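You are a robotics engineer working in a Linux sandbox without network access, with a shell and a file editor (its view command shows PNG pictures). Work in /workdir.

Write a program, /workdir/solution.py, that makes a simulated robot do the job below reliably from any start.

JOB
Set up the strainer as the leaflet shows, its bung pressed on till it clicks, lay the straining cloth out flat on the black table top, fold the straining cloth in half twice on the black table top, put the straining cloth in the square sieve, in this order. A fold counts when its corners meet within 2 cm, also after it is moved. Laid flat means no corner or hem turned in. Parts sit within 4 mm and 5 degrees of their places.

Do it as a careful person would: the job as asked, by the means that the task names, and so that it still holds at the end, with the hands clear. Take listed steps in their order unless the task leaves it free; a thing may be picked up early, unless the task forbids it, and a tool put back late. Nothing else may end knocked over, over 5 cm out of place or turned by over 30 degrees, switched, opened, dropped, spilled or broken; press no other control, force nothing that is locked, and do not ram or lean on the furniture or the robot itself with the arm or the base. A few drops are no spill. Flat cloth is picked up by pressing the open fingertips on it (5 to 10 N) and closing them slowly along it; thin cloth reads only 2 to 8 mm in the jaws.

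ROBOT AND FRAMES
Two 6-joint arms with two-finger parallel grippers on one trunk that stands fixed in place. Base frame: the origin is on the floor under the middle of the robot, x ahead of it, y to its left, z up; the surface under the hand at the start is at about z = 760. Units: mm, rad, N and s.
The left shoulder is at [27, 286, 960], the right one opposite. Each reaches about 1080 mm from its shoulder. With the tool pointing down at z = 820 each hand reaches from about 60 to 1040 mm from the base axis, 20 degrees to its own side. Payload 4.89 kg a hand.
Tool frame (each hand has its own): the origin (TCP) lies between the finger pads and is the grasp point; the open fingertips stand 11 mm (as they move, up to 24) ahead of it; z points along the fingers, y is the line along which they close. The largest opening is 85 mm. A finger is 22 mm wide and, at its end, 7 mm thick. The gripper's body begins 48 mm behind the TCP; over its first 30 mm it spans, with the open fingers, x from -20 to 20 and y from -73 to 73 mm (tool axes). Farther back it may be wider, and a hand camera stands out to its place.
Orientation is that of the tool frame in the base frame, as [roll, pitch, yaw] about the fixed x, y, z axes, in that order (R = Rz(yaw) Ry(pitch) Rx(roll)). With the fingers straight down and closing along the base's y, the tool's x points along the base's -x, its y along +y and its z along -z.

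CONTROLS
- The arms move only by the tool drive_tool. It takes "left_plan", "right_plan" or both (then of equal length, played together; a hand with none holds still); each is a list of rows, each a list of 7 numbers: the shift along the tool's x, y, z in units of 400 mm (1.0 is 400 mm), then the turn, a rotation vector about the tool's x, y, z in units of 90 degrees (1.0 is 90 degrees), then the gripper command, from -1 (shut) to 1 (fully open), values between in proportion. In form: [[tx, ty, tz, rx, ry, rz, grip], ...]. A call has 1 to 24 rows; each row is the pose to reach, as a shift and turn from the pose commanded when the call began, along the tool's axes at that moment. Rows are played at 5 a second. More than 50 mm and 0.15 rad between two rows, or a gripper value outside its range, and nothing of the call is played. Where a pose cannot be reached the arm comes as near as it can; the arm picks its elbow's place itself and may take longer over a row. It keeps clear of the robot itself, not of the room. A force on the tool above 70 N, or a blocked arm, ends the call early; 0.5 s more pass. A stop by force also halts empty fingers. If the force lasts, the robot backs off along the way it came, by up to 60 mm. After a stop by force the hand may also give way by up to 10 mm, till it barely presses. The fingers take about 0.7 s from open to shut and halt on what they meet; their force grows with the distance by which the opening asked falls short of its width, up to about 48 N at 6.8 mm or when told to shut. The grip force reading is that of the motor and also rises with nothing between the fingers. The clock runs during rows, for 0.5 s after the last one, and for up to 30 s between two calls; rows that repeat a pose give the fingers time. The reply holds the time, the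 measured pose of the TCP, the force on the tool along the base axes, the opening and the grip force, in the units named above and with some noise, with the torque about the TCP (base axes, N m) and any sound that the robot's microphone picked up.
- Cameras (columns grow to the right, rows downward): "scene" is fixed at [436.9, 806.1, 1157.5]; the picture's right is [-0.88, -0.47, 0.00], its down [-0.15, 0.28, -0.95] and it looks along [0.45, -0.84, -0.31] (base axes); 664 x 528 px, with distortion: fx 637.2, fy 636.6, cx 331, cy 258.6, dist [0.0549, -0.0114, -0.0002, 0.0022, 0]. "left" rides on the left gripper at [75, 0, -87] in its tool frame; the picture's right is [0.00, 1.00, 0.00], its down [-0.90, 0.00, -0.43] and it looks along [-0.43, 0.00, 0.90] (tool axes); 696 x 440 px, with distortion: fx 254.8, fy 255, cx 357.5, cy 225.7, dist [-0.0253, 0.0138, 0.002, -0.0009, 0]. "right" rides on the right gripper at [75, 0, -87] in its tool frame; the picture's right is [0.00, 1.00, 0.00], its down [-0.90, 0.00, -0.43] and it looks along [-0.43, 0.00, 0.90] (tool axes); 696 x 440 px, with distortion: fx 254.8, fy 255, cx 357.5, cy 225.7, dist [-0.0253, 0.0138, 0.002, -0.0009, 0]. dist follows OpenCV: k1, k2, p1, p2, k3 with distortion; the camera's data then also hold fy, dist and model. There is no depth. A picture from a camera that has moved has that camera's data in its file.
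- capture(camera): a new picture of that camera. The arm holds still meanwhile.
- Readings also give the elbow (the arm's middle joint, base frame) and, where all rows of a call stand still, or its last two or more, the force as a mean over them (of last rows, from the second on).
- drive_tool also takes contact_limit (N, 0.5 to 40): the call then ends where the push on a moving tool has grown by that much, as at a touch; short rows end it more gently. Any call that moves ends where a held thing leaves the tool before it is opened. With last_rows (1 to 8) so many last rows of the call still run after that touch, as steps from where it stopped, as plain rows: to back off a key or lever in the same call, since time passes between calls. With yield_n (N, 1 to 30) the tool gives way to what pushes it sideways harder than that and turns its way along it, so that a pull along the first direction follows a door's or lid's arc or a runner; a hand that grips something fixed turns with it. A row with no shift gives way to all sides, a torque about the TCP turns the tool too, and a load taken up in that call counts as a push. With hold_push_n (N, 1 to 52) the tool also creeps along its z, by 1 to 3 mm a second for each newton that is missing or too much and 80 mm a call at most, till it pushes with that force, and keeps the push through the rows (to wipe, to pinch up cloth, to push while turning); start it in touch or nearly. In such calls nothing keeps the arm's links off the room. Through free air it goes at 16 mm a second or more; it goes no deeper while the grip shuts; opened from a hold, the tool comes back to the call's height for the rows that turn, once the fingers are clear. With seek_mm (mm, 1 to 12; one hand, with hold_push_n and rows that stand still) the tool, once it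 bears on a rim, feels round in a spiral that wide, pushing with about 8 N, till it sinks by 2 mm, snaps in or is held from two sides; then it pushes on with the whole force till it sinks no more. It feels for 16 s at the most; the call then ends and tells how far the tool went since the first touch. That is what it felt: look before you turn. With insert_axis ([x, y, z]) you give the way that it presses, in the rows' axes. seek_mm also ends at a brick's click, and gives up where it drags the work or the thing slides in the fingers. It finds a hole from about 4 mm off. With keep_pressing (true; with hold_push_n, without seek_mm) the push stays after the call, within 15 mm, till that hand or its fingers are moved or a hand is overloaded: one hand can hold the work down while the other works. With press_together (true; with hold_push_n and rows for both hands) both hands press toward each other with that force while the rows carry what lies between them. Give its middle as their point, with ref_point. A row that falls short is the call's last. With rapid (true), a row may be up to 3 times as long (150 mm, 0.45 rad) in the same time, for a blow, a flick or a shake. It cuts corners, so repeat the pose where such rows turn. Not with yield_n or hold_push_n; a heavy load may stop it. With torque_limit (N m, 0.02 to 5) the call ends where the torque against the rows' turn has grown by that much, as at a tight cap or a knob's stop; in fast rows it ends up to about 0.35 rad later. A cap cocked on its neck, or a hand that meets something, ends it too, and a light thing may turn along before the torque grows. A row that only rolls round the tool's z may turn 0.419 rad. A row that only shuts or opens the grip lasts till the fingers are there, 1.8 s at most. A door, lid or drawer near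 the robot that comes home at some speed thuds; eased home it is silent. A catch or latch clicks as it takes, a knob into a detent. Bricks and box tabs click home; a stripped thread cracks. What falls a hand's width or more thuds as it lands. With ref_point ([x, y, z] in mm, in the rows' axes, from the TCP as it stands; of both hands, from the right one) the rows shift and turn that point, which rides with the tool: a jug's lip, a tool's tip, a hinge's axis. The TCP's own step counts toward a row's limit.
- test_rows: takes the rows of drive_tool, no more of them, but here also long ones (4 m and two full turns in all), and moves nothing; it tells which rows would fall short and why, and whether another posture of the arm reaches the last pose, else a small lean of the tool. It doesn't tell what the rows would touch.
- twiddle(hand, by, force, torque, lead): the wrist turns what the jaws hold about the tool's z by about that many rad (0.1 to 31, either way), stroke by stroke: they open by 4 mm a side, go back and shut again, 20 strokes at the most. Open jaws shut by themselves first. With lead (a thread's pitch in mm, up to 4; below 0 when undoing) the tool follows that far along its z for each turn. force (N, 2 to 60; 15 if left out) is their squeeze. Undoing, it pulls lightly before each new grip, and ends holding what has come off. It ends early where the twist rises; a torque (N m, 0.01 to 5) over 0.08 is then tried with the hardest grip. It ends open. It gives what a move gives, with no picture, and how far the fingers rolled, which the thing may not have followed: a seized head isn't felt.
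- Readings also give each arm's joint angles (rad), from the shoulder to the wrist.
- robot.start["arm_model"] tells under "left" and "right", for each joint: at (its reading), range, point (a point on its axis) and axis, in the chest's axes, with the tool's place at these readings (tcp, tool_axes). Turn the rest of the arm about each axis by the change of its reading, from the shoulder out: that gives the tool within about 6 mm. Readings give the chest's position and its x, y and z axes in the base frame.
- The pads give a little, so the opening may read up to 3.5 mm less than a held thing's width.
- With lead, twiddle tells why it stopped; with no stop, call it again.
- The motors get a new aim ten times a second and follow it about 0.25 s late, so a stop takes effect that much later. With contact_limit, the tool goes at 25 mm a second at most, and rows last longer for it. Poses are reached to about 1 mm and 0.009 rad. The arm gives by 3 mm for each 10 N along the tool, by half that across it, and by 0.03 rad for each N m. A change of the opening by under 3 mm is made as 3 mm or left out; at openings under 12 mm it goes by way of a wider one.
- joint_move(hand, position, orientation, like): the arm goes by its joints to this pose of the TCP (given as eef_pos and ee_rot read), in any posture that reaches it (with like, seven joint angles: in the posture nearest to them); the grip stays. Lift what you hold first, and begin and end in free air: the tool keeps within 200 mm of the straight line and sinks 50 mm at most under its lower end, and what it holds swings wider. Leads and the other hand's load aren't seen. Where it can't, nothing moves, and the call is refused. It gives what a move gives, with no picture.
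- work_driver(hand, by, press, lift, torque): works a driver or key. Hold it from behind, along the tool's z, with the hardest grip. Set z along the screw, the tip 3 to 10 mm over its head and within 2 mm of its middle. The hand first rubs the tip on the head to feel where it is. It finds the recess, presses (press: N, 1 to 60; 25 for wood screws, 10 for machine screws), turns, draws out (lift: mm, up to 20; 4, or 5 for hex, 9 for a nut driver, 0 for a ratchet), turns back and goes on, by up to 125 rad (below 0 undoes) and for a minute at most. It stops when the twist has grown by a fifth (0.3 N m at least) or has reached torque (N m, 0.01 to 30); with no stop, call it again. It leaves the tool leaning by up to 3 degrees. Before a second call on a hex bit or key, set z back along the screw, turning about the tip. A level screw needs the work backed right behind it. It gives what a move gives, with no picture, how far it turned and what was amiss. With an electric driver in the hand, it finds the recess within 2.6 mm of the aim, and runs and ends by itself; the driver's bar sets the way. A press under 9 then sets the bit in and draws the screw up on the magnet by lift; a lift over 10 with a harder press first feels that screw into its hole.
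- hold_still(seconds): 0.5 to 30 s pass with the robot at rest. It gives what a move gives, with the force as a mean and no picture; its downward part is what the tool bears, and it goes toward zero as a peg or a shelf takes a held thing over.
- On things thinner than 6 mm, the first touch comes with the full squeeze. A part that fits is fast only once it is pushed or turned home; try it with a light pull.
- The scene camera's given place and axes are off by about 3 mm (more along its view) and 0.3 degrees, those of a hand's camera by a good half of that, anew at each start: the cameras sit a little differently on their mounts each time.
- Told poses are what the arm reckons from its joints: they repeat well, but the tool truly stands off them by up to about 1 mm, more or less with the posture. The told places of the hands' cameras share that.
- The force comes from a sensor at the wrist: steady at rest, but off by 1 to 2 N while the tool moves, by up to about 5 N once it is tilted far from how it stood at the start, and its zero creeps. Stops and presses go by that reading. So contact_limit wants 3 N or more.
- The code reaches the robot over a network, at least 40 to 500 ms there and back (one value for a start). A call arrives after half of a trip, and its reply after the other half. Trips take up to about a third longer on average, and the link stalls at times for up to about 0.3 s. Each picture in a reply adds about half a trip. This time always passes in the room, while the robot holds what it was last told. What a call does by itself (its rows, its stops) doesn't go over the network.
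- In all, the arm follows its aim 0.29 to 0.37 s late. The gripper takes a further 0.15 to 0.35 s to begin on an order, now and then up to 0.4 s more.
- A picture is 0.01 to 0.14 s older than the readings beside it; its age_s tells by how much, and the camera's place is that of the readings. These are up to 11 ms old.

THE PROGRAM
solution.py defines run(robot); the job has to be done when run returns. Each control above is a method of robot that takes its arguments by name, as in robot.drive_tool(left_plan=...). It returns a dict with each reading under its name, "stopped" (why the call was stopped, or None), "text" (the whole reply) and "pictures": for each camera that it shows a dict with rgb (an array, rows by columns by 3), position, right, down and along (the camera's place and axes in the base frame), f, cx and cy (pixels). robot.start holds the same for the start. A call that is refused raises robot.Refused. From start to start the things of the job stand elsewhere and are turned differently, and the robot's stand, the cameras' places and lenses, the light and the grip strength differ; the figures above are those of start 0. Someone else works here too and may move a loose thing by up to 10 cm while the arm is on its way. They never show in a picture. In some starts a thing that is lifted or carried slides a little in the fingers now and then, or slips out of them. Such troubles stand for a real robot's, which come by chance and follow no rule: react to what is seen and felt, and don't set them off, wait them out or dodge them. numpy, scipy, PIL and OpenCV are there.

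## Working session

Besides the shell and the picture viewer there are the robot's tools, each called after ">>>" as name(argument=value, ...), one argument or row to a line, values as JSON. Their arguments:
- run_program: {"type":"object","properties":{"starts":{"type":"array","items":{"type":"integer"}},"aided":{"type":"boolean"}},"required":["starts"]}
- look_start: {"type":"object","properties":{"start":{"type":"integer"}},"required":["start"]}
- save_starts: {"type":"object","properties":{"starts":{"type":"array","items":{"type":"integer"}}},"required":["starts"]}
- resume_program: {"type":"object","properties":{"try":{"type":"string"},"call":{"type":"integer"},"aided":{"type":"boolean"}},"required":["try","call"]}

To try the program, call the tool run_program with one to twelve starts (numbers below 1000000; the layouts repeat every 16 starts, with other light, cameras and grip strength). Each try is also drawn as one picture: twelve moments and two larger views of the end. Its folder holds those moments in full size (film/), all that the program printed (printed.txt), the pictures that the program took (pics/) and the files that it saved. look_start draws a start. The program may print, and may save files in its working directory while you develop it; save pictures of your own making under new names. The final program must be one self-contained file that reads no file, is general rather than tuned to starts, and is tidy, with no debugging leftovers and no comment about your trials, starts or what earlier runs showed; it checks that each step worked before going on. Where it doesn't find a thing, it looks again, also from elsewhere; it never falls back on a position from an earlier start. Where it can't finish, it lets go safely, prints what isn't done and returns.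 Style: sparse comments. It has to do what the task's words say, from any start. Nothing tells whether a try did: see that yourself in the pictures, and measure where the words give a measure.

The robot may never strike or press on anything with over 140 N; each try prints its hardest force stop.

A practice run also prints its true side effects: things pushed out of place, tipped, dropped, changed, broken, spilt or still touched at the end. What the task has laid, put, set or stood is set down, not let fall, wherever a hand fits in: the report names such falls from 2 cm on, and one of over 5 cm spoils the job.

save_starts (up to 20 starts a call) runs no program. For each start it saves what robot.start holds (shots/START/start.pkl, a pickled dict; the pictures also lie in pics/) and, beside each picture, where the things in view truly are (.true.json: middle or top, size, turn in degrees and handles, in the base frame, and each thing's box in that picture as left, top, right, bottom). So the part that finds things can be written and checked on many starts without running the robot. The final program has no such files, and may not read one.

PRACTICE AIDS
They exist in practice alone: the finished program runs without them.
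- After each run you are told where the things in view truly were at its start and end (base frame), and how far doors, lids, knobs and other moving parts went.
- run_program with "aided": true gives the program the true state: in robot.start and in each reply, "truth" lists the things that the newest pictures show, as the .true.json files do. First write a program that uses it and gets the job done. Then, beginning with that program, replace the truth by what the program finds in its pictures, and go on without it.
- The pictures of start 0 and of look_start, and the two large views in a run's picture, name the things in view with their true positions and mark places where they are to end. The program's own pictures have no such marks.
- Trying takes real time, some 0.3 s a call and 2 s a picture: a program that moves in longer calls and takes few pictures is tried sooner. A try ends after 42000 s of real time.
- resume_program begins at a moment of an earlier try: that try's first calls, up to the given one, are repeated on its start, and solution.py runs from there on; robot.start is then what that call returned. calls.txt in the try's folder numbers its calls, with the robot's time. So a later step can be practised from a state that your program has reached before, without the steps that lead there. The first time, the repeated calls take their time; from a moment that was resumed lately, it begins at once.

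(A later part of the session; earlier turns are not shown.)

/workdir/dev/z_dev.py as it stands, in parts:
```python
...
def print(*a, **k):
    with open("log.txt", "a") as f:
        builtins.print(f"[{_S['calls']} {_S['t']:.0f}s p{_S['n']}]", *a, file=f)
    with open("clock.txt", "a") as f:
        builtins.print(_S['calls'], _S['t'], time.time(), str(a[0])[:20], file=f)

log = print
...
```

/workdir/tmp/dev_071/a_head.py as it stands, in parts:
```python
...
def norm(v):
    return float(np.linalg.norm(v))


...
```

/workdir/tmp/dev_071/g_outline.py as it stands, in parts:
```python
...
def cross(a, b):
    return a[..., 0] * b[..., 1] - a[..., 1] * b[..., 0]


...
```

```bash
cd /workdir; cat dev/f_strainer.py | sed -n 1,330p
```

```text
# ---------------------------------------------------------------- the job

class Bench:
    """Finding things, and the grasps that all parts share."""

    def __init__(self, robot):
        self.table = Table()
        self.arms = Arms(robot, self.table)
        self.pan = self.sieve = self.sighting = self.lead = None
        self.pan_lost, self.first_views = False, []

    def overview(self, shift=0.0):
        views = []
        for x, lean in ((400.0, -0.1), (690.0, 0.0)):
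            self.arms.move_all({h: [(at(self.arms.pos(h), max(self.arms.pos(h)[2], TABLE + 300)),),
                                    ([x + shift, y + shift, TABLE + 440], down(0, lean), 85.0)]
                                for h, y in zip(HANDS, (260, -210))}, 48.0)
            views += [self.arms.look(h) for h in HANDS]
        return views

    def survey(self):
        table = self.table
        for shift in (0.0, 60.0, -50.0):
            views = self.overview(shift)
            pan = search_pan(views)
            if pan is not None and table.find_top(views) and table.find_board(views) and table.find_leaflet(views):
                break
        else:
            raise Mishap("the table, the pan, the board or the leaflet can't be seen")
        self.set_pan(pan)
        table.trim_top()
        self.note_loose_things(views)
        self.first_views = views
        self.calibrate_on_pan()
        return True

    def note_loose_things(self, views):
        table = self.table
        sieve = search_sieve(views, table.grid)
        if sieve is not None:
            self.mark_sieve(sieve)
        cloth = table.cloth_in(views)
        if cloth is not None:
            table.things["cloth"] = morph(cloth, cv2.MORPH_DILATE, 1), CLOTH_HEAP

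    def set_pan(self, pose):
        self.pan = pose
        grid = self.table.grid
        outer, inner = (grid.polygon(square(pose, pose[2], PAN_SIDE + extra)) for extra in (2, -12))
        self.table.things.update(pan=(outer, PAN_HEIGHT), walls=(outer & ~inner, PAN_HEIGHT))

    def mark_sieve(self, pose):
        self.table.mark("sieve", square(pose, pose[3], SIEVE_SIDE + 2), pose[2] - TABLE + 2)

    def pan_point(self, x=0.0, y=0.0, z=0.0):
        return at(self.pan, TABLE) + turn(UP * self.pan[2]) @ [x, y, z]

    def calibrate_on_pan(self):
        """Measures the pan from several sides, and with it how the left camera sits on its hand."""
        arms = self.arms
        for _ in range(3):
            rim = self.pan_point(z=PAN_HEIGHT)
            radial = bearing(rim - arms.base["left"])
            views = [arms.inspect("left", rim, radial + h, height, ahead)
                     for h, height, ahead in ((0.1, 300, 50), (1.6, 250, 30), (-1.3, 260, 30), (-1.3, 170, 40))]
            pose, mount, share = fit_outline(views, [v.grey for v in views], pan_outline, self.pan, [20, 20, 0.2], 2,
                                             (9, 4, 2.5, 2), arms.mount["left"])
            notches = notch_evidence(views, pose)
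            log("pan", pose, mount, share, notches)
            if share > 0.8 and abs(notches) > 1.5:
                pose[2] = wrap(pose[2] + (notches < 0) * np.pi / 2, np.pi)
                arms.mount["left"] = mount
                return self.set_pan(pose)
            self.search_for_pan()
        raise Mishap("the pan can't be made out")

    def search_for_pan(self):
        pose = search_pan(self.overview(np.random.uniform(-40, 40)))
        if pose is not None:
            self.set_pan(pose)

    def recheck_pan(self, view):
        """Follows small shifts of the pan; a large one is a mishap."""
        for reaches in ((4, 2.5, 2), (14, 7, 3, 2)):
            pose, _, share = fit_outline([view], [view.grey], pan_outline, self.pan, [3, 3, 0.03], 2, reaches)
            if share > 0.7:
                break
        log("recheck", pose - self.pan, share)
        if share < 0.55:
            raise PanMoved("the pan isn't where it was")
        self.set_pan(pose)

    def best_pose(self, hand, options, opening, without):
        """Of (position, rotation, merit) the best one that the hand reaches without touching anything else."""
        arms, points = self.arms, gripper_points(opening)
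        maps = [self.table.heights(without, margin) for margin in (0, 6, 15)]
        best = None
        for p, R, merit, *rest in options:
            slack = min(arms.slack(hand, p, R), arms.slack(hand, p + UP * 110, R))
            clear = [arms.clearance(p, R, points, heights) > -1.5 for heights in maps]
            score = merit + min(slack, 40) / 40 + 3 * clear[0] + sum(clear)
            hard = arms.clearance(p, R, points, self.table.heights(without + ("cloth",))) if not clear[0] else 0
            if slack > 0 and hard > -1.5 and (best is None or score > best[0]):
                best = score, p, R, *rest
        return None if best is None else best[1:]

    def grasp(self, hand, p, R, opening, shut, widths, still_there=None):
        """Goes down to p with the fingers open, shuts them, and checks that they hold something of that width."""
        arms = self.arms
        arms.travel(hand, p + UP * 32, R, opening)
        if still_there and not still_there(arms.look(hand)):
            raise Mishap("it has been moved")
        touched = arms.move(hand, p, R, step=5.0, contact_limit=6)
        if touched and arms.pos(hand)[2] > p[2] + 6:
            arms.move(hand, p + UP * 50)
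            raise Mishap("the fingers met something on the way down")
        if touched:
            arms.move(hand, arms.pos(hand) + UP * 0.8)
        arms.jaws(hand, shut)
        if not widths[0] < arms.width(hand) < widths[1]:
            arms.jaws(hand, opening)
            arms.move(hand, p + UP * 50)
            raise Mishap("the fingers didn't get hold of it")

    def let_go(self, hand, opening, rise=45.0):
        arms = self.arms
        arms.jaws(hand, opening)
        arms.load[hand] = np.zeros((0, 3))
        arms.move(hand, arms.pos(hand) - arms.rot(hand)[:, 2] * rise, step=20.0)

    def set_down(self, hand, p, R, opening):
        """Lowers what the hand holds till it stands, about at the pose p, and lets go."""
        arms = self.arms
        arms.travel(hand, p + UP * 14, R, step=32.0)
        arms.move(hand, p - UP * 8, R, step=4.0, contact_limit=4)
        self.let_go(hand, opening)

    def free_spot(self, size, yaws, without=(), near=(480.0, 0.0), hands=HANDS):
        """The place and yaw for a rectangle on the bare table, within the hands' reach and near a given place."""
        grid, room = self.table.grid, self.table.room(without).astype(np.float32)
        reach = np.max([np.linalg.norm(grid.xy - self.arms.base[h][:2], axis=2) for h in hands], axis=0)
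        cost = 0.03 * np.linalg.norm(grid.xy - near[:2], axis=2)
        cost += np.maximum(reach - 760, 0) + np.maximum(340 - grid.xy[..., 0], 0)
        half = norm(size) / 2 + grid.step
        window = Grid((-half, -half), (half, half), grid.step)
        best = None
        for k, yaw in enumerate(yaws):
            kernel = window.polygon(square((0, 0), yaw, *size)).astype(np.uint8)
            taken = cv2.filter2D((room == 0).astype(np.float32), -1, kernel / kernel.sum())
            score = np.minimum(cv2.erode(room, kernel), 30) - 300 * taken - cost - 0.5 * k
            cell = np.unravel_index(np.argmax(score), grid.shape)
            if best is None or score[cell] > best[0]:
                best = score[cell], grid.place(cell), yaw
        return best[1:]

    def recover(self):
        """After a mishap: sets down whatever a hand still holds, and lifts both hands clear."""
        arms = self.arms
        arms.rest()
        for hand in HANDS:
            try:
                if len(arms.load[hand]):
                    self.lead = arms.pos(hand) + arms.rot(hand) @ arms.load[hand].mean(0)
                if len(arms.load[hand]) and arms.width(hand) > 0.6 and arms.asked[hand] < arms.width(hand):
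                    p, R = arms.pos(hand), arms.rot(hand)
                    load = arms.load[hand] @ R.T
                    middle, size, angle = cv2.minAreaRect(load[:, :2].astype(np.float32))
                    spot, _ = self.free_spot(np.array(size) + 60, [np.radians(angle)], near=p, hands=(hand,))
                    self.set_down(hand, at(spot - middle, TABLE - load[:, 2].min()), R, arms.width(hand) + 16)
                    self.lead = spot
            except Mishap as mishap:
                print("while setting down:", mishap)
            arms.load[hand] = np.zeros((0, 3))
            try:
                if arms.asked[hand] < 14:
                    arms.jaws(hand, arms.width(hand) + 14)
                arms.move(hand, at(arms.pos(hand), max(arms.pos(hand)[2], TABLE + 150)), step=25.0)
            except Mishap as mishap:
                print("while lifting clear:", mishap)
                with suppress(Mishap):
                    arms.move(hand, arms.pos(hand) + UP * 40, down(heading_of(arms.rot(hand))), step=10.0)

    def persist(self, what, step, tries):
        """Repeats a step till it reports that its work is done."""
        for _ in range(tries):
            try:
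                if self.pan_lost:
                    self.search_for_pan()
                    self.calibrate_on_pan()
                    self.pan_lost = False
                if step():
                    return
            except Mishap as mishap:
                print(f"{what}: {mishap}")
                self.pan_lost |= isinstance(mishap, PanMoved)
                self.recover()
                self.sighting = None
        raise GiveUp(f"no success with {what}")


class Strainer(Bench):
    """The leaflet's steps: bung, bars, sieve."""

    def __init__(self, robot):
        super().__init__(robot)
        self.filled, self.misses, self.strays = set(), [], []
        self.pressed = False

    def look_round(self):
        views = self.overview(np.random.uniform(-40, 40))
        self.note_loose_things(views)
        return views

    def nearer_hand(self, p, reach=860):
        return "left" if norm((p[:3] - self.arms.base["left"])[:2]) < reach or p[1] > -60 else "right"

    # ------------------------------------------------------------ bung

    def measure_bung(self, hand, near):
        """The bung's middle, the direction of its closed end, and a picture from above."""
        radial = bearing(near - self.arms.base[hand])
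        views = [self.arms.inspect(hand, near, radial, 230, 100)]
        outline = red_blob(views[0], near)
        if outline is not None:
            near = views[0].on_plane(outline.mean(0), near[2])
        views.append(self.arms.inspect(hand, near, radial, 180, 0))
        found = fit_bung(views, near) or fit_bung(views[1:], near)
        if found is None:
            raise Mishap("the bung isn't where it was")
        centre, axis = found
        if centre[2] < TABLE + BUNG_SIZE / 2 + 5 and not self.table.grid.value(self.table.things["pan"][0], centre)[0]:
            centre = views[1].on_plane(views[1].project(centre), TABLE + BUNG_SIZE / 2)
        view = views[1]
        if axis[2] < 0.5:
            view = self.arms.inspect(hand, centre, radial + wrap(bearing(axis) - radial, np.pi), 160, 110)
            axis = axis * np.sign(axis @ (view.pos - centre))
        return centre, -axis if shows_hole(view, centre, axis) else axis, views[1]

    def take_bung(self, hand, centre, view, frames, bite):
        """Grips the bung in the best of some (rotation, merit), keeping the fingertips off the cloth."""
        arms, options = self.arms, []
        light = np.log(whiteness(view) + 20)
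        for R, merit in frames:
            p = centre - R[:, 2] * (tip_length(BUNG_SIZE) - bite)
            feet = box_corners(np.linspace(-13, 13, 7), (-27, -22, -18, -15, 15, 18, 22, 27), (0,))
            feet = at(centre, TABLE + 6) + feet @ turn(UP * heading_of(R)).T
            swing = abs(wrap(heading_of(R) - heading_of(arms.rot(hand))))
            options.append((p, R, merit - 0.1 * swing - 12 * view.sample(light, feet).mean()))
        pose = self.best_pose(hand, options, 36, ("bung", "pan", "cloth"))
        if pose is None:
            return None
        self.grasp(hand, *pose, 36, 17, (19.5, 26))
        p, R = arms.pos(hand), arms.rot(hand)
        held = R.T @ (centre - p) * [1, 0, 1]
        arms.load[hand] = held + box_corners((-12, 12), (-12, 12), (-12, 12)) @ R
        arms.move(hand, p + UP * 25, step=12.0)
        return held

    def put_bung_down(self, hand, held, frames):
        place = at(self.free_spot(np.array([90.0, 90.0]), [0.0])[0], TABLE + BUNG_SIZE / 2)
        options = []
        for swing in np.radians(np.arange(-180, 180, 15)):
            for R in (turn(UP * swing) @ R for R in frames):
                options.append((place - R @ held, R, -0.2 * abs(wrap(heading_of(R) - heading_of(self.arms.rot(hand))))))
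        pose = self.best_pose(hand, options, 36, ())
        if pose is None:
            raise Mishap("no way to set the bung down")
        self.set_down(hand, *pose, 44)
        return place

    def turn_bung(self, hand, centre, axis, view):
        """Gives a bung that isn't upright a quarter turn, or else brings it to where there is room for that."""
        lying = abs(axis[2]) < 0.5
        headings = bearing(axis) + np.array([0, np.pi]) if lying else np.radians(np.arange(-180, 180, 20))
        frames = [(down(h, lean), 0.0) for h in headings for lean in (0.58, -0.99)
                  if not lying or lean * (toward(h) @ axis) < 0]
        held = self.take_bung(hand, centre, view, frames, 2.0)
        if held is not None:
            R = self.arms.rot(hand)
            return self.put_bung_down(hand, held, [turn(unit(np.cross(UP, R[:, 2])) * np.pi / 2) @ R])
        held = self.take_bung(hand, centre, view, [(down(h, lean), -abs(lean)) for h in headings for lean in (0, 0.3, -0.3)], 5.0)
        if held is None:
            raise Mishap("no way to reach the bung")
        return self.put_bung_down(hand, held, [self.arms.rot(hand)])

    def press_bung(self, held):
        """Sets the held bung on the nipple and pushes till it clicks."""
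        arms = self.arms
        grip = arms.rot("left")
        nipple = self.pan_point(z=NIPPLE_TOP + BUNG_SIZE / 2)
        options = []
        for swing in np.radians(np.arange(-180, 180, 15)):
            R = turn(UP * swing) @ grip
            options.append((nipple - R @ held, R, -0.2 * abs(wrap(heading_of(R) - bearing(nipple - arms.base["left"])))))
        pose = self.best_pose("left", options, 40, ("pan",))
        if pose is None:
            raise Mishap("no way to reach the nipple")
        p, R = pose
        arms.travel("left", p + UP * 130, R, step=36.0)
        self.recheck_pan(arms.look("left"))
        p = self.pan_point(z=NIPPLE_TOP + BUNG_SIZE / 2) - R @ held
        arms.move("left", p + UP * 8, R, step=30.0)
        arms.settle("left", p + UP * 8, R)
        arms.sounds = ""
        arms.move("left", p - UP * 16, R, step=3.0, contact_limit=6)
        log("touch", arms.pos("left") - p, arms.force("left"))
        arms.load["left"] = np.zeros((0, 3))
        if not self.clicked():
            seek = {"seek_mm": 4} if arms.pos("left")[2] > p[2] - 3 else {}
            arms.play({"left": [(arms.pos("left"), arms.rot("left"), 0.0)] * 8},
                      hold_push_n=45, insert_axis=(R.T @ -UP).tolist(), **seek)
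        log("pushed", arms.pos("left") - p, arms.force("left"))
        self.let_go("left", 40, 70)

    def clicked(self):
        return "snap" in self.arms.sounds or "click" in self.arms.sounds

    def push_bung_home(self, centre):
        """Presses on the bung's top with the shut fingertips."""
        arms = self.arms
        top = centre + UP * (BUNG_SIZE / 2 + tip_length(0))
        options = [(top, down(h), -abs(wrap(h - heading_of(arms.rot("left"))))) for h in np.radians(np.arange(0, 360, 15))]
        pose = self.best_pose("left", options, 0, ("pan",))
        if pose is None:
            raise Mishap("no way to reach the nipple")
        arms.travel("left", top + UP * 60, pose[1], 0.0)
        arms.move("left", top + UP * 6, pose[1], step=25.0)
        arms.settle("left", top + UP * 6, pose[1])
        arms.move("left", top - UP * 8, pose[1], step=3.0, contact_limit=6)
```

```bash
cd /workdir; cat dev/f_strainer.py | sed -n 330,741p
```

```text
        arms.move("left", top - UP * 8, pose[1], step=3.0, contact_limit=6)
        arms.play({"left": [(arms.pos("left"), arms.rot("left"), 0.0)] * 15}, hold_push_n=52)
        log("pressed", arms.pos("left") - top, arms.force("left"))
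        arms.move("left", top + UP * 60, step=20.0)

    def fit_bung_step(self):
        if self.sighting is None:
            self.sighting = search_bung(self.look_round(), self.table.grid)
            if self.sighting is None:
                return False
        near, self.sighting = self.sighting, None
        hand = self.nearer_hand(near)
        centre, axis, view = self.measure_bung(hand, near)
        log("bung", centre, axis, centre - self.pan_point())
        if axis[2] < 0.5:
            self.sighting = self.turn_bung(hand, centre, axis, view)
            return False
        if norm((centre - self.pan_point())[:2]) < 100:
            self.recheck_pan(view)
        if norm((centre - self.pan_point())[:2]) < 5:
            if centre[2] < TABLE + BUNG_SEAT + 4 and (self.clicked() or self.pressed):
                return True
            self.push_bung_home(centre)
            self.pressed = True
        else:
            frames = [(down(h, lean), -2 * lean) for h in np.radians(np.arange(-180, 180, 15)) for lean in (0, 0.15, 0.3)]
            held = self.take_bung(hand, centre, view, frames, 2.0)
            if held is None:
                raise Mishap("no way to reach the bung")
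            if hand == "right":
                self.sighting = self.put_bung_down(hand, held, [self.arms.rot(hand)])
                return False
            self.press_bung(held)
        self.sighting = self.pan_point(z=BUNG_SEAT)
        return False

    # ------------------------------------------------------------ bars

    def seat(self, notch):
        return self.pan_point(0, NOTCHES[notch], NOTCH_FLOOR + BAR_HEIGHT / 2)

    def loose_bars(self, view, z, near=None):
        """The bars in a picture that aren't in their notches."""
        table = self.table
        window = () if near is None else (near[:2] - 280, near[:2] + 280)
        return [b for b in search_bars(view, z, *window)
                if table.grid.value(table.top & (table.leaflet == 0), b)[0]
                and all(norm(view.on_plane(view.project(b[:3]), self.seat(n)[2]) - self.seat(n)) > 25 for n in self.filled)]

    def find_bar(self):
        """A loose bar: where one was last lost, else on the rails, else anywhere."""
        arms, table = self.arms, self.table
        board = table.grid.xy[table.things["board"][0]]
        places = [(board[board[:, 0] < board[:, 0].min() + 200].mean(0), "right", BAR_ON_RAILS)]
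        if self.lead is not None:
            places.insert(0, (self.lead, self.nearer_hand(at(self.lead, TABLE)), TABLE + 12))
        self.lead = None
        for place, hand, z in places:
            view = arms.inspect(hand, at(place, z), bearing(at(place, z) - arms.base[hand]) * (z < BAR_ON_RAILS), 340, 70)
            bars = [b for b in self.loose_bars(view, z, place) if not self.missed(b) and bar_clarity(view, b) > 0.25]
            if bars:
                return min(bars, key=lambda b: b[0] if z == BAR_ON_RAILS else norm(b[:2] - place[:2]))
        self.filled = self.seated_bars()
        if len(self.filled) == 3:
            return None
        bars = [(bar_clarity(v, b) - self.missed(b), b) for v in self.look_round()
                for z in (TABLE + 12, TABLE + 50) for b in self.loose_bars(v, z)]
        return max(bars, key=lambda b: b[0])[1] if bars else None

    def missed(self, bar):
        return sum(norm(bar[:2] - miss[:2]) < 25 for miss in self.misses)

    def measure_bar(self, hand, near):
        """A bar's pose, seen from its side and from above, and whether it lies flat. Other bars go on the map."""
        arms = self.arms
        radial = bearing(near[:3] - arms.base[hand])
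        across = radial + wrap(near[3] + np.pi / 2 - radial, np.pi)
        levels = (near[2], TABLE + 8, TABLE + 38, TABLE + 66)
        views = [arms.inspect(hand, near[:3], across, 215, 100)]
        found = next((bars for bars in (self.loose_bars(views[0], z, near) for z in levels) if bars), None)
        if found is None:
            self.misses.append(near)
            raise Mishap("the bar isn't where it was")
        first, *others = sorted(found, key=lambda b: norm(b[:2] - near[:2]))
        across = radial + wrap(first[3] + np.pi / 2 - radial, np.pi)
        views.append(arms.inspect(hand, first[:3], across, 190, 0))

        def starts():
            yield first
            for z in levels:
                for second in self.loose_bars(views[1], z, first):
                    if abs(wrap(second[3] - first[3], np.pi)) < 0.4 and norm(second[:2] - first[:2]) < 70:
                        yield from (bar_from_ends(views, [first, second]) + [0, 0, 0, 0, k] for k in (0, 0.12, -0.12))

        pose, share = first, 0.0
        for start in starts():
            fit = fit_outline(views, [whiteness(v) for v in views], bar_outline, start, [20, 20, 15, 0.2, 0.2], 3, (12, 6, 3, 2))
            if fit[2] > share and TABLE < fit[0][2] < TABLE + 100:
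                pose, _, share = fit
            if share > 0.88:
                break
        log("bar", pose, share)
        if share < 0.45 or share < 0.8 and bar_clarity(views[0], pose) < 0.15:
            self.misses.append(near)
            raise Mishap("the bar can't be made out")
        if hand == "right" and share > 0.9 and not arms.mount[hand].any() and abs(pose[2] - BAR_ON_RAILS) < 8:
            pose = self.calibrate_on_bar(views, pose, across)
        self.note_bars(others, pose)
        return pose, share > 0.88 and abs(pose[4]) < 0.05

    def note_bars(self, seen, replaced=None):
        """Puts loose bars on the map, in place of those that were noted near a pose."""
        self.strays = [b for b in self.strays if replaced is None or norm(b[:2] - replaced[:2]) > 130] + list(seen)
        taken = [self.table.grid.polygon(square(b, b[3], BAR_LENGTH, BAR_WIDTH)) for b in self.strays]
        height = max([b[2] - TABLE + BAR_HEIGHT / 2 for b in self.strays], default=0.0)
        self.table.things["bars"] = np.any(taken + [np.zeros_like(self.table.top)], axis=0), height

    def calibrate_on_bar(self, views, pose, across):
        """A bar on its rails lies at a known height, which tells how the right camera sits on its hand."""
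        radial = bearing(pose[:3] - self.arms.base["right"])
        views = views + [self.arms.inspect("right", pose[:3], across + 1.5 * np.sign(radial - across + 1e-6), 240, 60)]
        start = np.r_[pose[:2], BAR_ON_RAILS, pose[3], 0]
        fitted, mount, share = fit_outline(views, [whiteness(v) for v in views], bar_outline, start,
                                           [20, 20, 0.3, 0.2, 0.002], 3, (9, 4, 2.5, 2), np.zeros(6))
        log("calibrated", fitted, mount * [1, 1, 1, 1000, 1000, 1000], share)
        if share < 0.85:
            return pose
        self.arms.mount["right"] = mount
        return fitted

    def bar_grips(self, pose):
        """Tool poses on a bar: best a little off its middle, so that the camera sees the nearer head."""
        for flip in (0, np.pi):
            frame = bar_frame(pose) @ turn(UP * flip)
            for lean, roll in ((0, 0), (0.15, 0), (0, 0.35), (0, -0.35)):
                R = frame @ down(0, lean, roll)
                z = tip_length(BAR_WIDTH) * np.cos(lean) + 11 * np.sin(lean) - BAR_HEIGHT / 2 + 1.2 + 14 * abs(roll)
                for x in (30, 55, 85):
                    p = pose[:3] + frame @ [-x - z * np.tan(lean), -z * np.tan(roll), z]
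                    yield p, R, -0.06 * x - 4 * lean - 15 * abs(roll), down(0, lean).T, x < 60 and roll == 0

    def take_bar(self, hand, pose, flat):
        """The held bar's middle and axes in the tool's frame, and whether that grip will do for the notches."""
        grip = (self.best_pose(hand, self.bar_grips(pose), 28, ("board", "pan"))
                or self.best_pose(hand, self.bar_grips(pose), 20, ("board", "pan", "bars")))
        if grip is None:
            self.misses.append(pose)
            raise Mishap("no way to reach the bar")
        p, R, frame, neat = grip
        if flat:
            self.grasp(hand, p, R, 28, 0, (7, 13), lambda view: self.bar_fit(view, pose)[1] > 0.5)
        else:
            self.grasp(hand, p + R[:, 2] * 3, R, 32, 0, (7, 17))
        centre = self.arms.rot(hand).T @ (pose[:3] - self.arms.pos(hand)) * [1, 0, 1]
        self.arms.load[hand] = centre + box_corners(np.linspace(-121, 121, 13), (-10, 10), (-6, 5)) @ frame.T
        self.arms.move(hand, self.arms.pos(hand) + UP * 30, step=15.0)
        return centre, frame, neat and flat

    def bar_fit(self, view, pose):
        """Fits a bar that lies under the camera, starting from where its near head shows."""
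        axis = bar_frame(pose)[:, 0] * np.sign(bar_frame(pose)[:, 0] @ view.tool[:, 0])
        xs = BAR_LENGTH / 2 + np.arange(-26, 26.0)
        line = pose[:3] + np.outer(xs, axis) + UP * BAR_HEIGHT / 2
        level = np.log(view.sample(whiteness(view), line) + 20)
        fall = (level[:-3] - level[3:]) * view.sees(line)[3:]
        if fall.max() < 0.15:
            return pose, 0.0
        start = np.r_[pose[:3] + axis * (xs[np.argmax(fall)] + 1.5 - BAR_LENGTH / 2), pose[3:]]
        pose, _, share = fit_outline([view], [whiteness(view)], bar_outline, start, [4, 4, 3, 0.02, 0.05], 3, (12, 6, 3, 2))
        return pose, share

    def bar_in_hand(self, view, centre, frame):
        """The held bar's middle and axes in the tool's frame, as the picture shows them."""
        p, R = self.arms.pos("left"), self.arms.rot("left")
        axis = R @ frame[:, 0]
        start = np.r_[p + R @ centre, bearing(axis), -np.arcsin(axis[2])]
        pose, share = self.bar_fit(view, start)
        log("in hand", R.T @ (pose[:3] - p) - centre, np.degrees(pose[3:] - start[3:]), share)
        if share < 0.55:
            raise Mishap("the bar has slid in the fingers")
        return R.T @ (pose[:3] - p), R.T @ bar_frame(pose)

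    def insert_bar(self, notch, centre, frame):
        """Slides the bar sideways on the rim under a light push till it sinks into its notches."""
        arms = self.arms

        def tool_pose(flip):
            target = turn(UP * (self.pan[2] + flip))
            R = target @ frame.T
            return self.seat(notch) - R @ centre, R, target

        def ease(flip):
            p, R, _ = tool_pose(flip)
            slack = min(arms.slack("left", p, R), arms.slack("left", p + UP * 130, R))
            return min(slack, 40) - 4 * abs(wrap(heading_of(R) - heading_of(arms.rot("left"))))

        flip, rim = max((0, np.pi), key=ease), PAN_HEIGHT - NOTCH_FLOOR
        p, R, _ = tool_pose(flip)
        arms.travel("left", p + UP * 110, R, step=36.0)
        for along, sweep in ((0, 0), (0, 1.6), (0, -2.6), (1.5, 2.6), (-1.5, -2.6), (0, 4)):
            view = arms.look("left")
            self.recheck_pan(view)
            centre, frame = self.bar_in_hand(view, centre, frame)
            p, R, axes = tool_pose(flip)
            if sweep:
                arms.move("left", p + axes @ [along, 0, rim + 3], R, step=10.0)
                aside = sweep * np.interp(np.arange(24), [0, 3, 8, 18, 23], [0, 0.1, 1, -1, 0])
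                arms.play({"left": [(p + axes @ [along, y, rim + 3], R, 0.0) for y in aside]},
                          hold_push_n=3, insert_axis=(R.T @ -UP).tolist())
                log("insert", along, sweep, axes.T @ (arms.pos("left") - p), arms.force("left"), arms.torque("left"))
                if arms.pos("left")[2] < p[2] + rim - 2:
                    arms.move("left", at(arms.pos("left"), p[2] - 4), step=3.0, contact_limit=7)
                log("  down", axes.T @ (arms.pos("left") - p), arms.force("left"), arms.torque("left"))
                if arms.pos("left")[2] < p[2] + 5:
                    return self.let_go("left", 22, 50)
            arms.move("left", p + UP * (rim + 14), R, step=25.0)
        raise Mishap("the bar doesn't go into its notches")

    def seated_bars(self):
        """Which notches hold a bar, going by two pictures of the pan."""
        radial = bearing(self.pan_point() - self.arms.base["left"])
        across = radial + wrap(self.pan[2] + np.pi / 2 - radial, np.pi)
        views = [self.arms.inspect("left", self.pan_point(z=PAN_HEIGHT), across, 260, ahead) for ahead in (100, 10)]
        self.recheck_pan(views[1])
        seated = set()
        for notch in range(3):
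            start = np.r_[self.seat(notch), self.pan[2], 0]
            pose, _, share = fit_outline(views, [whiteness(v) for v in views], bar_outline, start,
                                         [3, 3, 5, 0.02, 0.05], 3, (4, 2.5, 2))
            log("seated?", notch, pose - start, share)
            if share > 0.55 and norm(pose[:3] - start[:3]) < 4.5 and abs(pose[4]) < 0.03:
                seated.add(notch)
        return seated

    def fit_bars_step(self):
        arms = self.arms
        if len(self.filled) == 3:
            self.filled = self.seated_bars()
            return len(self.filled) == 3
        near, self.sighting = self.find_bar() if self.sighting is None else self.sighting, None
        if near is None:
            return False
        hand = self.nearer_hand(near, 800)
        self.lead = near
        centre, frame, neat = self.take_bar(hand, *self.measure_bar(hand, near))
        if hand == "left" and neat:
            notch = min(set(range(3)) - self.filled)
            self.insert_bar(notch, centre, frame)
            self.filled.add(notch)
            self.lead = None
            return False
        side = np.sign(wrap(bearing(arms.rot(hand) @ frame[:, 0])))
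        spot, yaw = self.free_spot(np.array([BAR_LENGTH, 70]), side * np.radians([90, 70, 110, 45, 20]))
        # Let go aslant, a bar that may be on its side comes to lie flat.
        R = turn(UP * yaw) @ turn([0 if neat else -0.7 * side, 0, 0]) @ frame.T
        self.set_down(hand, at(spot, TABLE + (BAR_HEIGHT / 2 if neat else 16)) - R @ centre, R, 28 if neat else 19)
        self.sighting = np.r_[spot, TABLE + BAR_HEIGHT / 2, yaw, 0]
        self.note_bars([self.sighting])
        return False

    # ------------------------------------------------------------ sieve

    def measure_sieve(self, hand, near):
        arms = self.arms
        radial = bearing(near[:3] - arms.base[hand])
        views = [arms.inspect(hand, near[:3], radial, 300, 90)]
        found = search_sieve(views, self.table.grid)
        if found is None:
            raise Mishap("the sieve isn't where it was")
        pixel = views[0].project(found[:3] - UP * 12)
        starts = [np.r_[views[0].on_plane(pixel, z - 18) + UP * 18, found[3:]] for z in (near[2], TABLE + 40, TABLE + 62, TABLE + 85)]
        views.append(arms.inspect(hand, starts[0][:3], radial + 0.8, 240, 10))
        images, spread = [greenness(v) for v in views], [20, 20, 15, 0.2, 0.1, 0.1]
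        pose, _, share = max((fit_outline(views, images, sieve_outline, start, spread, 2, (16, 8, 4, 2.5)) for start in [near] + starts),
                             key=lambda fit: fit[2])
        log("sieve", pose, share)
        if share < 0.6:
            raise Mishap("the sieve can't be made out")
        self.mark_sieve(pose)
        return pose

    def recheck_covered_pan(self):
        """With the sieve in it, two of the pan's walls show from over the corner between them."""
        corner = min(square(self.pan, self.pan[2], PAN_SIDE + 30), key=lambda q: norm(q - self.arms.base["left"][:2]))
        _S["tag"] = "covered"
        view = self.arms.inspect("left", at(corner, TABLE + PAN_HEIGHT), bearing(self.pan[:2] - corner), 260, 0)
        points, outward = pan_outline(self.pan)
        shown = ((view.pos - points) * outward).sum(1) > -40
        pose, _, share = fit_outline([view], [whiteness(view)], lambda pose, _: [part[shown] for part in pan_outline(pose)],
                                     self.pan, [4, 4, 0.03], 2, (6, 4, 2.5, 2))
        log("covered", pose, pose - self.pan, share)
        if share > 0.6:
            self.set_pan(pose)

    def sieve_grips(self, pose):
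        """Tool poses on the middle of each wall, with the sieve's axes seen from that wall."""
        for wall in range(4):
            frame = sieve_frame(pose) @ turn(UP * wall * np.pi / 2)
            for heading in (np.pi / 2, -np.pi / 2):
                p = pose[:3] + frame @ [SIEVE_SIDE / 2 - SIEVE_WALL / 2, 0, tip_length(0) - SIEVE_BITE]
                yield p, frame @ down(heading), frame

    def take_sieve(self, hand, pose):
        """Grips the wall from which the sieve can be brought to its next place."""
        options = []
        self.relay = self.free_spot(np.full(2, SIEVE_SIDE + 10), np.radians([0, 15, -15, 30, -30, 45]), ("sieve",))
        for p, R, frame in self.sieve_grips(pose):
            held = R.T @ (pose[:3] - p), R.T @ frame
            ahead = self.sieve_target(hand, *held)
            if ahead is not None:
                swing = abs(wrap(heading_of(R) - heading_of(ahead[1])))
                options.append((p, R, ahead[2] - 0.15 * swing + (p[2] - pose[2]) / 20, held))
        grip = self.best_pose(hand, options, 30, ("sieve", "board", "pan", "walls"))
        if grip is None:
            return None
        p, R, (centre, frame) = grip

        def still_there(view):
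            now, _, share = fit_outline([view], [greenness(view)], sieve_outline, pose, [3, 3, 3, 0.02, 0.02, 0.02], 2, (9, 4, 2.5))
            log("still", now - pose, share)
            return share > 0.7

        self.grasp(hand, p, R, 30, 0, (0.4, 8), still_there)
        centre = centre + R.T @ (p - self.arms.pos(hand)) * [1, 0, 1]
        edge = np.linspace(-105, 105, 8)
        self.arms.load[hand] = centre + box_corners(edge, edge, (-SIEVE_HEIGHT - 6, 0)) @ frame.T
        del self.table.things["sieve"]
        self.arms.move(hand, self.arms.pos(hand) + UP * 35, step=12.0)
        return centre, frame

    def sieve_target(self, hand, centre, frame):
        """The best tool pose, and its merit, for setting the sieve down: in the pan, or where the left hand gets at it."""
        arms = self.arms
        if hand == "left":
            place, yaw = self.pan_point(z=NOTCH_FLOOR + BAR_HEIGHT + SIEVE_HEIGHT), self.pan[2]
        else:
            place, yaw = at(self.relay[0], TABLE + SIEVE_HEIGHT), self.relay[1]
        heights, points = self.table.heights(("pan", "walls", "sieve", "cloth"), 12), gripper_points(30)
        options = []
        for k in range(4):
            R = turn(UP * (yaw + k * np.pi / 2)) @ frame.T
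            p = place - R @ centre
            slack = min(arms.slack(hand, p, R), arms.slack(hand, p + UP * 110, R))
            if slack > 0 and arms.clearance(p, R, points, heights) > 0:
                options.append((p, R, min(slack, 60) / 60 - norm((p - arms.base[hand])[:2]) / 1000))
        return max(options, key=lambda o: o[2]) if options else None

    def insert_sieve(self, centre, frame):
        """Lowers the sieve where it goes deepest: it may have sagged in the fingers."""
        arms = self.arms
        p, R, _ = self.sieve_target("left", centre, frame)
        arms.travel("left", p + UP * 60 + unit(at(R @ centre, 0)) * 36, R, step=30.0)
        view = arms.look("left")
        view.clear[morph(view.tint(1) > 0.09, cv2.MORPH_DILATE, 6)] = 0
        self.recheck_pan(view)
        p, R, _ = self.sieve_target("left", centre, frame)
        above = PAN_HEIGHT - NOTCH_FLOOR - BAR_HEIGHT + 22

        def lower(nudge):
            q = p + R @ [*nudge, 0]
            arms.move_all({"left": [(at(arms.pos("left"), max(arms.pos("left")[2], p[2] + above)),), (q + UP * above, R)]}, 20.0)
            arms.move("left", q - UP * 4, R, step=3.0, contact_limit=5)
            log("insert", nudge, arms.pos("left") - q, arms.force("left"), arms.torque("left"))
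            return arms.pos("left")[2] - p[2]

        stops = {}
        for nudge in ((0, 0), (4, 0), (-4, 0), (0, 4), (0, -4)):
            stops[nudge] = lower(nudge)
            if stops[nudge] < 4:
                break
        else:
            lower(min(stops, key=lambda nudge: stops[nudge] + 0.5 * norm(nudge)))
        self.let_go("left", 18, 50)

    def fit_sieve_step(self):
        if self.sighting is None:
            self.sighting = search_sieve(self.look_round(), self.table.grid)
            if self.sighting is None:
                return False
        near, self.sighting = self.sighting, None
        hand = self.nearer_hand(near, 800)
        pose = self.measure_sieve(hand, near)
        place = self.pan_point(z=NOTCH_FLOOR + BAR_HEIGHT + SIEVE_HEIGHT)
        log("sieve off", pose[:3] - place, np.degrees(wrap(pose[3] - self.pan[2], np.pi / 2)))
        if norm(pose[:2] - place[:2]) < 3.0 and abs(pose[2] - place[2]) < 3.5 and norm(pose[4:6]) < 0.025:
            self.sieve = pose
            return True
        held = self.take_sieve(hand, pose)
        if held is None:
            raise Mishap("no way to reach the sieve")
        if hand == "left":
            self.insert_sieve(*held)
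            self.sighting = np.r_[place, self.pan[2], 0, 0]
        else:
            p, R, _ = self.sieve_target(hand, *held)
            self.set_down(hand, p, R, 30)
            self.sighting = np.r_[p + R @ held[0], self.relay[1], 0, 0]
        self.mark_sieve(self.sighting)
        return False

    def do_bung(self):
        self.persist("the survey", self.survey, 3)
        self.sighting = search_bung(self.first_views, self.table.grid)
        self.persist("the bung", self.fit_bung_step, 12)

    def do_bars(self):
        self.persist("the bars", self.fit_bars_step, 26)
        self.table.things.pop("bars", None)

    def do_sieve(self):
        self.sighting = search_sieve(self.first_views, self.table.grid)
        self.persist("the sieve", self.fit_sieve_step, 14)
```

```bash
cd /workdir; cp solution.py tmp/m8_086.py; cat > solution.py <<'E'
import time
def run(robot):
    t=time.time()
    for k in range(6): robot.hold_still(seconds=5)
    print(t, time.time())
E
nproc; free -g | head -2
```

```text
2
               total        used        free      shared  buff/cache   available
Mem:               3           0           3           0           0           3
```

>>> resume_program(
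  try="086_start80",
  call=4,
)

```text
start 80: the program ran to its end; ended at 43 s after 6 calls; force stops 0; side effects: none; picture: runs/087_start80/film.png
truly, at the start (base frame, mm): straining pan middle [820.0, 320.0, 790.0], turned 2.0 degrees; support bar middle [642.0, -408.0, 781.0], turned -94.0 degrees; support bar middle [688.0, -412.0, 781.0], turned -94.0 degrees; support bar middle [734.0, -415.0, 781.0], turned -94.0 degrees; square sieve middle [981.0, -441.0, 786.0], turned -36.0 degrees; drain bung middle [611.0, 17.0, 772.0], turned -37.0 degrees; straining cloth middle [704.0, -49.0, 781.0], its own corners [[677.0, -96.0, 761.0], [776.0, -86.0, 761.0], [753.0, -32.0, 826.0], [560.0, -20.0, 761.0]], 21% lying open; square sieve top [981.0, -441.0, 772.0], turned -36.0 degrees; sieve board middle [809.0, -421.0, 768.0], turned -94.0 degrees
truly, at the end (base frame, mm): straining pan middle [820.0, 320.0, 790.0], turned 2.0 degrees; support bar middle [642.0, -408.0, 781.0], turned -94.0 degrees; support bar middle [688.0, -412.0, 781.0], turned -94.0 degrees; support bar middle [734.0, -415.0, 781.0], turned -94.0 degrees; square sieve middle [981.0, -441.0, 786.0], turned -36.0 degrees; drain bung middle [611.0, 17.0, 772.0], turned -37.0 degrees; straining cloth middle [704.0, -49.0, 781.0], its own corners [[677.0, -96.0, 761.0], [776.0, -86.0, 761.0], [753.0, -32.0, 826.0], [560.0, -20.0, 761.0]], 21% lying open; square sieve top [981.0, -441.0, 772.0], turned -36.0 degrees
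1798865780.3713474 1798865802.468024
```

>>> resume_program(
  try="086_start83",
  call=4,
)

```text
start 83: the program ran to its end; ended at 40 s after 6 calls; force stops 0; side effects: none; picture: runs/088_start83/film.png
truly, at the start (base frame, mm): straining pan middle [806.0, 313.0, 790.0], turned 170.0 degrees; support bar middle [518.0, -417.0, 781.0], turned -77.0 degrees; support bar middle [563.0, -406.0, 781.0], turned -77.0 degrees; support bar middle [608.0, -396.0, 781.0], turned -77.0 degrees; square sieve middle [835.0, -387.0, 786.0], turned -166.0 degrees; drain bung middle [940.0, 148.0, 772.0], turned 103.0 degrees; straining cloth middle [765.0, -6.0, 777.0], its own corners [[744.0, -32.0, 761.0], [857.0, -81.0, 776.0], [890.0, 14.0, 762.0], [640.0, 73.0, 761.0]], 33% lying open; black table top top [775.0, 50.0, 760.0], turned 0.0 degrees; square sieve top [835.0, -387.0, 772.0], turned -166.0 degrees; sieve board middle [682.0, -378.0, 768.0], turned -77.0 degrees
truly, at the end (base frame, mm): straining pan middle [806.0, 313.0, 790.0], turned 170.0 degrees; support bar middle [518.0, -417.0, 781.0], turned -77.0 degrees; support bar middle [563.0, -406.0, 781.0], turned -77.0 degrees; support bar middle [608.0, -396.0, 781.0], turned -77.0 degrees; square sieve middle [835.0, -387.0, 786.0], turned -166.0 degrees; drain bung middle [940.0, 148.0, 772.0], turned 103.0 degrees; straining cloth middle [765.0, -6.0, 777.0], its own corners [[744.0, -32.0, 761.0], [857.0, -81.0, 776.0], [890.0, 14.0, 762.0], [640.0, 73.0, 761.0]], 33% lying open; black table top top [775.0, 50.0, 760.0], turned 0.0 degrees; square sieve top [835.0, -387.0, 772.0], turned -166.0 degrees
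1798865833.1061976 1798865853.3114831
```

```bash
cd /workdir; cat > tmp/f2.py <<'E'
import re,ast
def truths(lines,i,stop):
    for j in range(i,min(stop,len(lines))):
        m=re.search(r'truth (\[\[.*\]\]) ([\d.]+) ([\d.]+)',lines[j])
        if m: yield j,np.array(ast.literal_eval(m.group(1)),float),float(m.group(2))
for d in sorted(glob.glob('/workdir/runs/07[19]_*')+glob.glob('/workdir/runs/086_*')):
    L=open(d+'/log.txt').read().splitlines()
    for i,l in enumerate(L):
        if 'ACT fold 2' in l:
            K0=[t for t in truths(L,i-4,i)][-1][1]
            nxt=next((j for j in range(i+1,len(L)) if ' quad ' in L[j]),None)
            lay=next((j for j in range(i+1,nxt or 0) if ' lay [' in L[j]),None)
            ws=[re.findall(r'\d+\.\d+',L[j].split('pinched')[1])[:2 if 'left' in L[j] else 1] for j in range(i,nxt or i) if 'pinched' in L[j]]
            if lay is None: print(d[-12:],L[i].split()[0],'no lay',ws);continue
            m=re.search(r'lay \[ *(\S+) +(\S+?) *\] \[ *(\S+) +(\S+?) *\]',L[lay]);end=np.array([float(m.group(1)),float(m.group(2))]);way=np.array([float(m.group(3)),float(m.group(4))])
            _,K,top=[t for t in truths(L,lay,nxt)][-1]
            pairs=[(0,1),(2,3)] if norm(K0[0]-K0[1])<60 else [(1,2),(3,0)]
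            u=(end-K[:,:2])@way;v=cross(way,K[:,:2]-K[:,:2].mean(0))
            print(d[-12:],L[i].split()[0],ws,'f1 gaps',[int(norm(K0[a]-K0[b])) for a,b in pairs],'| u',[u[list(p)].round().astype(int).tolist() for p in pairs],'v',[v[list(p)].round().astype(int).tolist() for p in pairs],'z',[(K[list(p),2]-760).astype(int).tolist() for p in pairs],top-760,'gap',int(max(norm(a-b) for a in K for b in K)))
E
dev/py < tmp/f2.py
```

```text
/071_start49 [255 no lay [['2.6', '2.0']]
/071_start49 [365 no lay [['2.6', '2.3']]
/071_start49 [383 no lay []
/071_start50 [553 no lay [['2.9', '1.9']]
/071_start50 [571 no lay []
/071_start53 [359 no lay [['2.8', '2.0']]
/071_start53 [377 [['2.8', '2.4']] f1 gaps [24, 11] | u [[140, 124], [122, 140]] v [[8, -12], [-2, 6]] z [[8, 5], [1, 7]] 23.0 gap 25
/071_start53 [533 no lay [['4.8', '2.0']]
/071_start53 [551 [['2.8', '3.6']] f1 gaps [5, 12] | u [[130, 125], [121, 125]] v [[-1, -1], [3, -1]] z [[6, 6], [1, 5]] 14.0 gap 11
/071_start55 [254 [['2.9', '3.8']] f1 gaps [4, 5] | u [[139, 122], [122, 140]] v [[10, -10], [-4, 4]] z [[11, 1], [1, 1]] 21.0 gap 28
/071_start55 [413 no lay [['1.9', '2.6']]
/071_start55 [496 no lay [['1.9', '2.6']]
/071_start56 [372 [['3.9', '2.5']] f1 gaps [10, 7] | u [[131, 139], [143, 128]] v [[-4, 10], [-2, -4]] z [[2, 3], [4, 4]] 25.0 gap 18
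/079_start68 [236 no lay [['9.9', '2.3']]
/079_start68 [354 [['2.9', '11.2']] f1 gaps [5, 6] | u [[130, 113], [127, 125]] v [[-6, 18], [-6, -6]] z [[1, 1], [10, 4]] 18.0 gap 29
/079_start70 [305 [['2.9', '2.9']] f1 gaps [8, 5] | u [[123, 118], [123, 142]] v [[2, 4], [5, -12]] z [[1, 1], [6, 1]] 20.0 gap 28
/079_start72 [276 [['2.9', '3.6']] f1 gaps [2, 16] | u [[127, 119], [84, 135]] v [[-6, -4], [-4, 14]] z [[1, 2], [1, 1]] 26.0 gap 54
/079_start73 [296 [['3.2', '4.4']] f1 gaps [5, 8] | u [[123, 126], [121, 117]] v [[-1, 1], [1, -2]] z [[4, 1], [1, 1]] 25.0 gap 9
/079_start73 [447 [['2.8', '3.2']] f1 gaps [4, 15] | u [[116, 140], [141, 121]] v [[16, -6], [-12, 2]] z [[1, 9], [1, 1]] 24.0 gap 37
/079_start73 [557 [['2.8', '3.6']] f1 gaps [5, 16] | u [[126, 131], [124, 117]] v [[2, -7], [2, 3]] z [[2, 3], [1, 1]] 23.0 gap 17
/079_start75 [295 [['2.4', '2.4']] f1 gaps [4, 1] | u [[109, 133], [137, 120]] v [[-16, -12], [23, 4]] z [[1, 1], [9, 3]] 20.0 gap 48
/079_start79 [350 [['10.3', '5.9']] f1 gaps [2, 3] | u [[162, 115], [138, 162]] v [[-13, 50], [24, -60]] z [[3, 1], [1, 9]] 26.0 gap 119
/086_start80 [379 [['2.9'], ['4.8']] f1 gaps [8, 5] | u [[131, 140], [115, 159]] v [[-10, -23], [31, 1]] z [[3, 8], [1, 1]] 21.0 gap 59
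/086_start80 [496 [['3.1'], ['3.6']] f1 gaps [7, 5] | u [[121, 130], [138, 117]] v [[10, -4], [-9, 2]] z [[10, 9], [1, 1]] 31.0 gap 27
/086_start81 [348 no lay []
/086_start81 [355 no lay []
/086_start81 [362 no lay []
/086_start81 [369 no lay []
/086_start81 [376 no lay []
/086_start81 [383 no lay []
/086_start81 [390 no lay []
/086_start81 [397 no lay []
/086_start83 [385 [['3.6'], ['2.9']] f1 gaps [1, 10] | u [[138, 142], [114, 85]] v [[-1, -3], [7, -2]] z [[3, 2], [1, 2]] 21.0 gap 57
/086_start85 [352 [['3.6'], ['2.8']] f1 gaps [7, 3] | u [[125, 114], [127, 130]] v [[0, -1], [1, 0]] z [[1, 1], [4, 2]] 22.0 gap 16
/086_start95 [326 [['6.8'], ['3.5']] f1 gaps [1, 5] | u [[123, 128], [155, 107]] v [[-1, -4], [-9, 13]] z [[4, 1], [1, 3]] 22.0 gap 52
```

```bash
cd /workdir; grep -v truth runs/086_start80/log.txt | sed -n '/^\[35[0-9]/,/^\[41[0-9]/p' | cut -c1-200; for s in 83 85 95; do grep -v truth runs/086_start$s/log.txt | grep -A6 -B1 'ACT fold 2' | cut -c1-200; done; python3 dev/st.py 086_start80; awk 'NR==1{t=$3} {l=$0; d=$3-t} $1==379{print d}' runs/086_start80/clock.txt | tail -1;  for s in 83 85 95; do awk 'NR==1{t=$3} {d=$3-t} /ACT fold 2/{print $1,$2,d}' runs/086_start$s/clock.txt; done
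```

```text
[350 861s p78]    >> stops so far: 1, the hardest at 70 N
[351 863s p78]    >> stops so far: 1, the hardest at 70 N
[352 869s p78]    >> stops so far: 1, the hardest at 70 N
[353 875s p78]    >> stops so far: 1, the hardest at 70 N
[354 877s p78]    >> stops so far: 1, the hardest at 70 N
[355 879s p78]    >> stops so far: 1, the hardest at 70 N
[356 883s p78]    >> stops so far: 1, the hardest at 70 N
[357 885s p78]    >> stops so far: 1, the hardest at 70 N
[358 891s p78]    >> stops so far: 1, the hardest at 70 N
[359 892s p78]    >> stops so far: 1, the hardest at 70 N
[361 892s p80] quad [[446.0, -172.0], [752.0, -147.0], [738.0, 162.0], [432.0, 139.0]] [307. 309. 308. 311.] [4. 4. 5. 3.] 6.8 0.987 0.0
[361 892s p80] ACT fold 1
[362 892s p80] plan [0] [('right', array([ 598., -138.]), 0.0), ('left', array([586., 128.]), 0.0)]
[363 898s p80]    >> stops so far: 1, the hardest at 70 N
[364 900s p80]    >> stops so far: 1, the hardest at 70 N
[365 902s p80]    >> stops so far: 1, the hardest at 70 N
[366 919s p80]    >> stops so far: 1, the hardest at 70 N
[367 920s p80]    >> stops so far: 1, the hardest at 70 N
[367 920s p80] pinched [('right', 1.9), ('left', 1.9)]
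[368 926s p80]    >> stops so far: 1, the hardest at 70 N
[369 928s p80]    >> stops so far: 1, the hardest at 70 N
[369 928s p80] span 271.1068930817211
[370 928s p81] lay [437.  61.] [-1.  0.] 1 0 0.7
[371 930s p81]    >> stops so far: 1, the hardest at 70 N
[372 932s p81]    >> stops so far: 1, the hardest at 70 N
[373 934s p81]    >> stops so far: 1, the hardest at 70 N
[374 936s p81]    >> stops so far: 1, the hardest at 70 N
[375 938s p81]    >> stops so far: 1, the hardest at 70 N
[376 942s p81]    >> stops so far: 1, the hardest at 70 N
[377 946s p81]    >> stops so far: 1, the hardest at 70 N
[379 946s p83] quad [[422.0, -96.0], [579.0, -100.0], [583.0, 219.0], [422.0, 221.0]] [158. 320. 161. 318.] [2. 5. 2. 3.] 3.7 0.521 0.0
[379 946s p83] ACT fold 2
[380 946s p83] plan [0] [('left', array([502.,  61.]), 0.0), ('right', array([560.,  60.]), 0.0)]
[381 954s p83]    >> stops so far: 1, the hardest at 70 N
[382 956s p83]    >> stops so far: 1, the hardest at 70 N
[383 957s p83]    >> stops so far: 1, the hardest at 70 N
[384 959s p83]    >> stops so far: 1, the hardest at 70 N
[385 966s p83]    >> stops so far: 1, the hardest at 70 N
[387 969s p84]    >> stops so far: 1, the hardest at 70 N
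[388 977s p84]    >> stops so far: 1, the hardest at 70 N
[389 977s p85] pinched 2.9 [[560. -81. 762.]
 [574. 185. 761.]
 [574. 191. 765.]
 [567. -65. 762.]]
[390 979s p85]    >> stops so far: 1, the hardest at 70 N
[391 983s p85]    >> stops so far: 1, the hardest at 70 N
[392 995s p85]    >> stops so far: 1, the hardest at 70 N
[392 995s p85] pinched 4.8
[393 1001s p85]    >> stops so far: 1, the hardest at 70 N
[394 1004s p85]    >> stops so far: 1, the hardest at 70 N
[394 1004s p85] span 129.03915177588337
[395 1004s p86] lay [442.  61.] [-1.  0.] 1 0 0.7
[396 1006s p86]    >> stops so far: 1, the hardest at 70 N
[397 1008s p86]    >> stops so far: 1, the hardest at 70 N
[398 1010s p86]    >> stops so far: 1, the hardest at 70 N
[399 1012s p86]    >> stops so far: 1, the hardest at 70 N
[400 1014s p86]    >> stops so far: 1, the hardest at 70 N
[401 1017s p86]    >> stops so far: 1, the hardest at 70 N
[402 1021s p86]    >> stops so far: 1, the hardest at 70 N
[403 1025s p86]    >> stops so far: 1, the hardest at 70 N
[405 1029s p87]    >> stops so far: 1, the hardest at 70 N
[406 1029s p88] sieve [823.01 318.79 843.55   0.02   0.     0.  ] 1.0
[407 1034s p88]    >> stops so far: 1, the hardest at 70 N
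[409 1034s p90] quad [[428.0, -18.0], [603.0, -4.0], [602.0, 104.0], [425.0, 137.0]] [175. 108. 180. 155.] [2. 0. 1. 3.] 38.5 0.304 0.0
[409 1034s p90] corners [([425, -15], 0.23), ([555, -45], 0.04), ([600, -18], 0.5), ([601, 117], 0.19), ([564, 145], 0.05), ([426, 135], 0.78)] 0.14025910891644425 142.7926567914399
[409 1034s p90] ACT pair st0 2
[410 1034s p90] plan [0] [('right', array([589.,   5.]), 0.0), ('left', array([452., 124.]), 0.0)]
[385 850s p91] quad [[421.0, -99.0], [581.0, -93.0], [582.0, 217.0], [422.0, 218.0]] [160. 310. 160. 317.] [4. 5. 3. 4.] 3.6 0.509 0.0
[385 850s p91] ACT fold 2
[386 850s p91] plan [0] [('right', array([503.,  61.]), 0.0), ('left', array([561.,  62.]), 0.0)]
[395 880s p93] pinched 3.6 [[594. 161. 773.]
 [572. -72. 763.]
 [572. -72. 762.]
 [594. 166. 763.]]
[398 892s p93] pinched 2.9
[352 711s p104] quad [[423.0, -98.0], [583.0, -97.0], [582.0, 223.0], [421.0, 220.0]] [160. 320. 161. 318.] [2. 5. 3. 1.] 4.9 0.519 0.0
[352 711s p104] ACT fold 2
[353 711s p104] plan [0] [('left', array([503.,  62.]), 0.0), ('right', array([561.,  63.]), 0.0)]
[362 744s p106] pinched 3.6 [[584. -63. 761.]
 [582. -55. 762.]
 [585. 188. 763.]
 [585. 188. 761.]]
[365 765s p106] pinched 2.8
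[326 786s p73] quad [[323.0, 15.0], [463.0, -54.0], [619.0, 212.0], [482.0, 292.0]] [156. 309. 159. 320.] [1. 2. 2. 3.] 6.6 0.515 0.010548523206751054
[326 786s p73] ACT fold 2
[327 786s p73] plan [0] [('left', array([471., 117.]), 0.0), ('right', array([522.,  89.]), 0.0)]
[335 816s p75] pinched 6.8 [[602. 191. 761.]
 [602. 193. 761.]
 [460. -42. 761.]
 [486. -21. 763.]]
[338 833s p75] pinched 3.5
3190.07
385 849.5 2387
352 710.9 1505.2
326 786.1 2559.31
```

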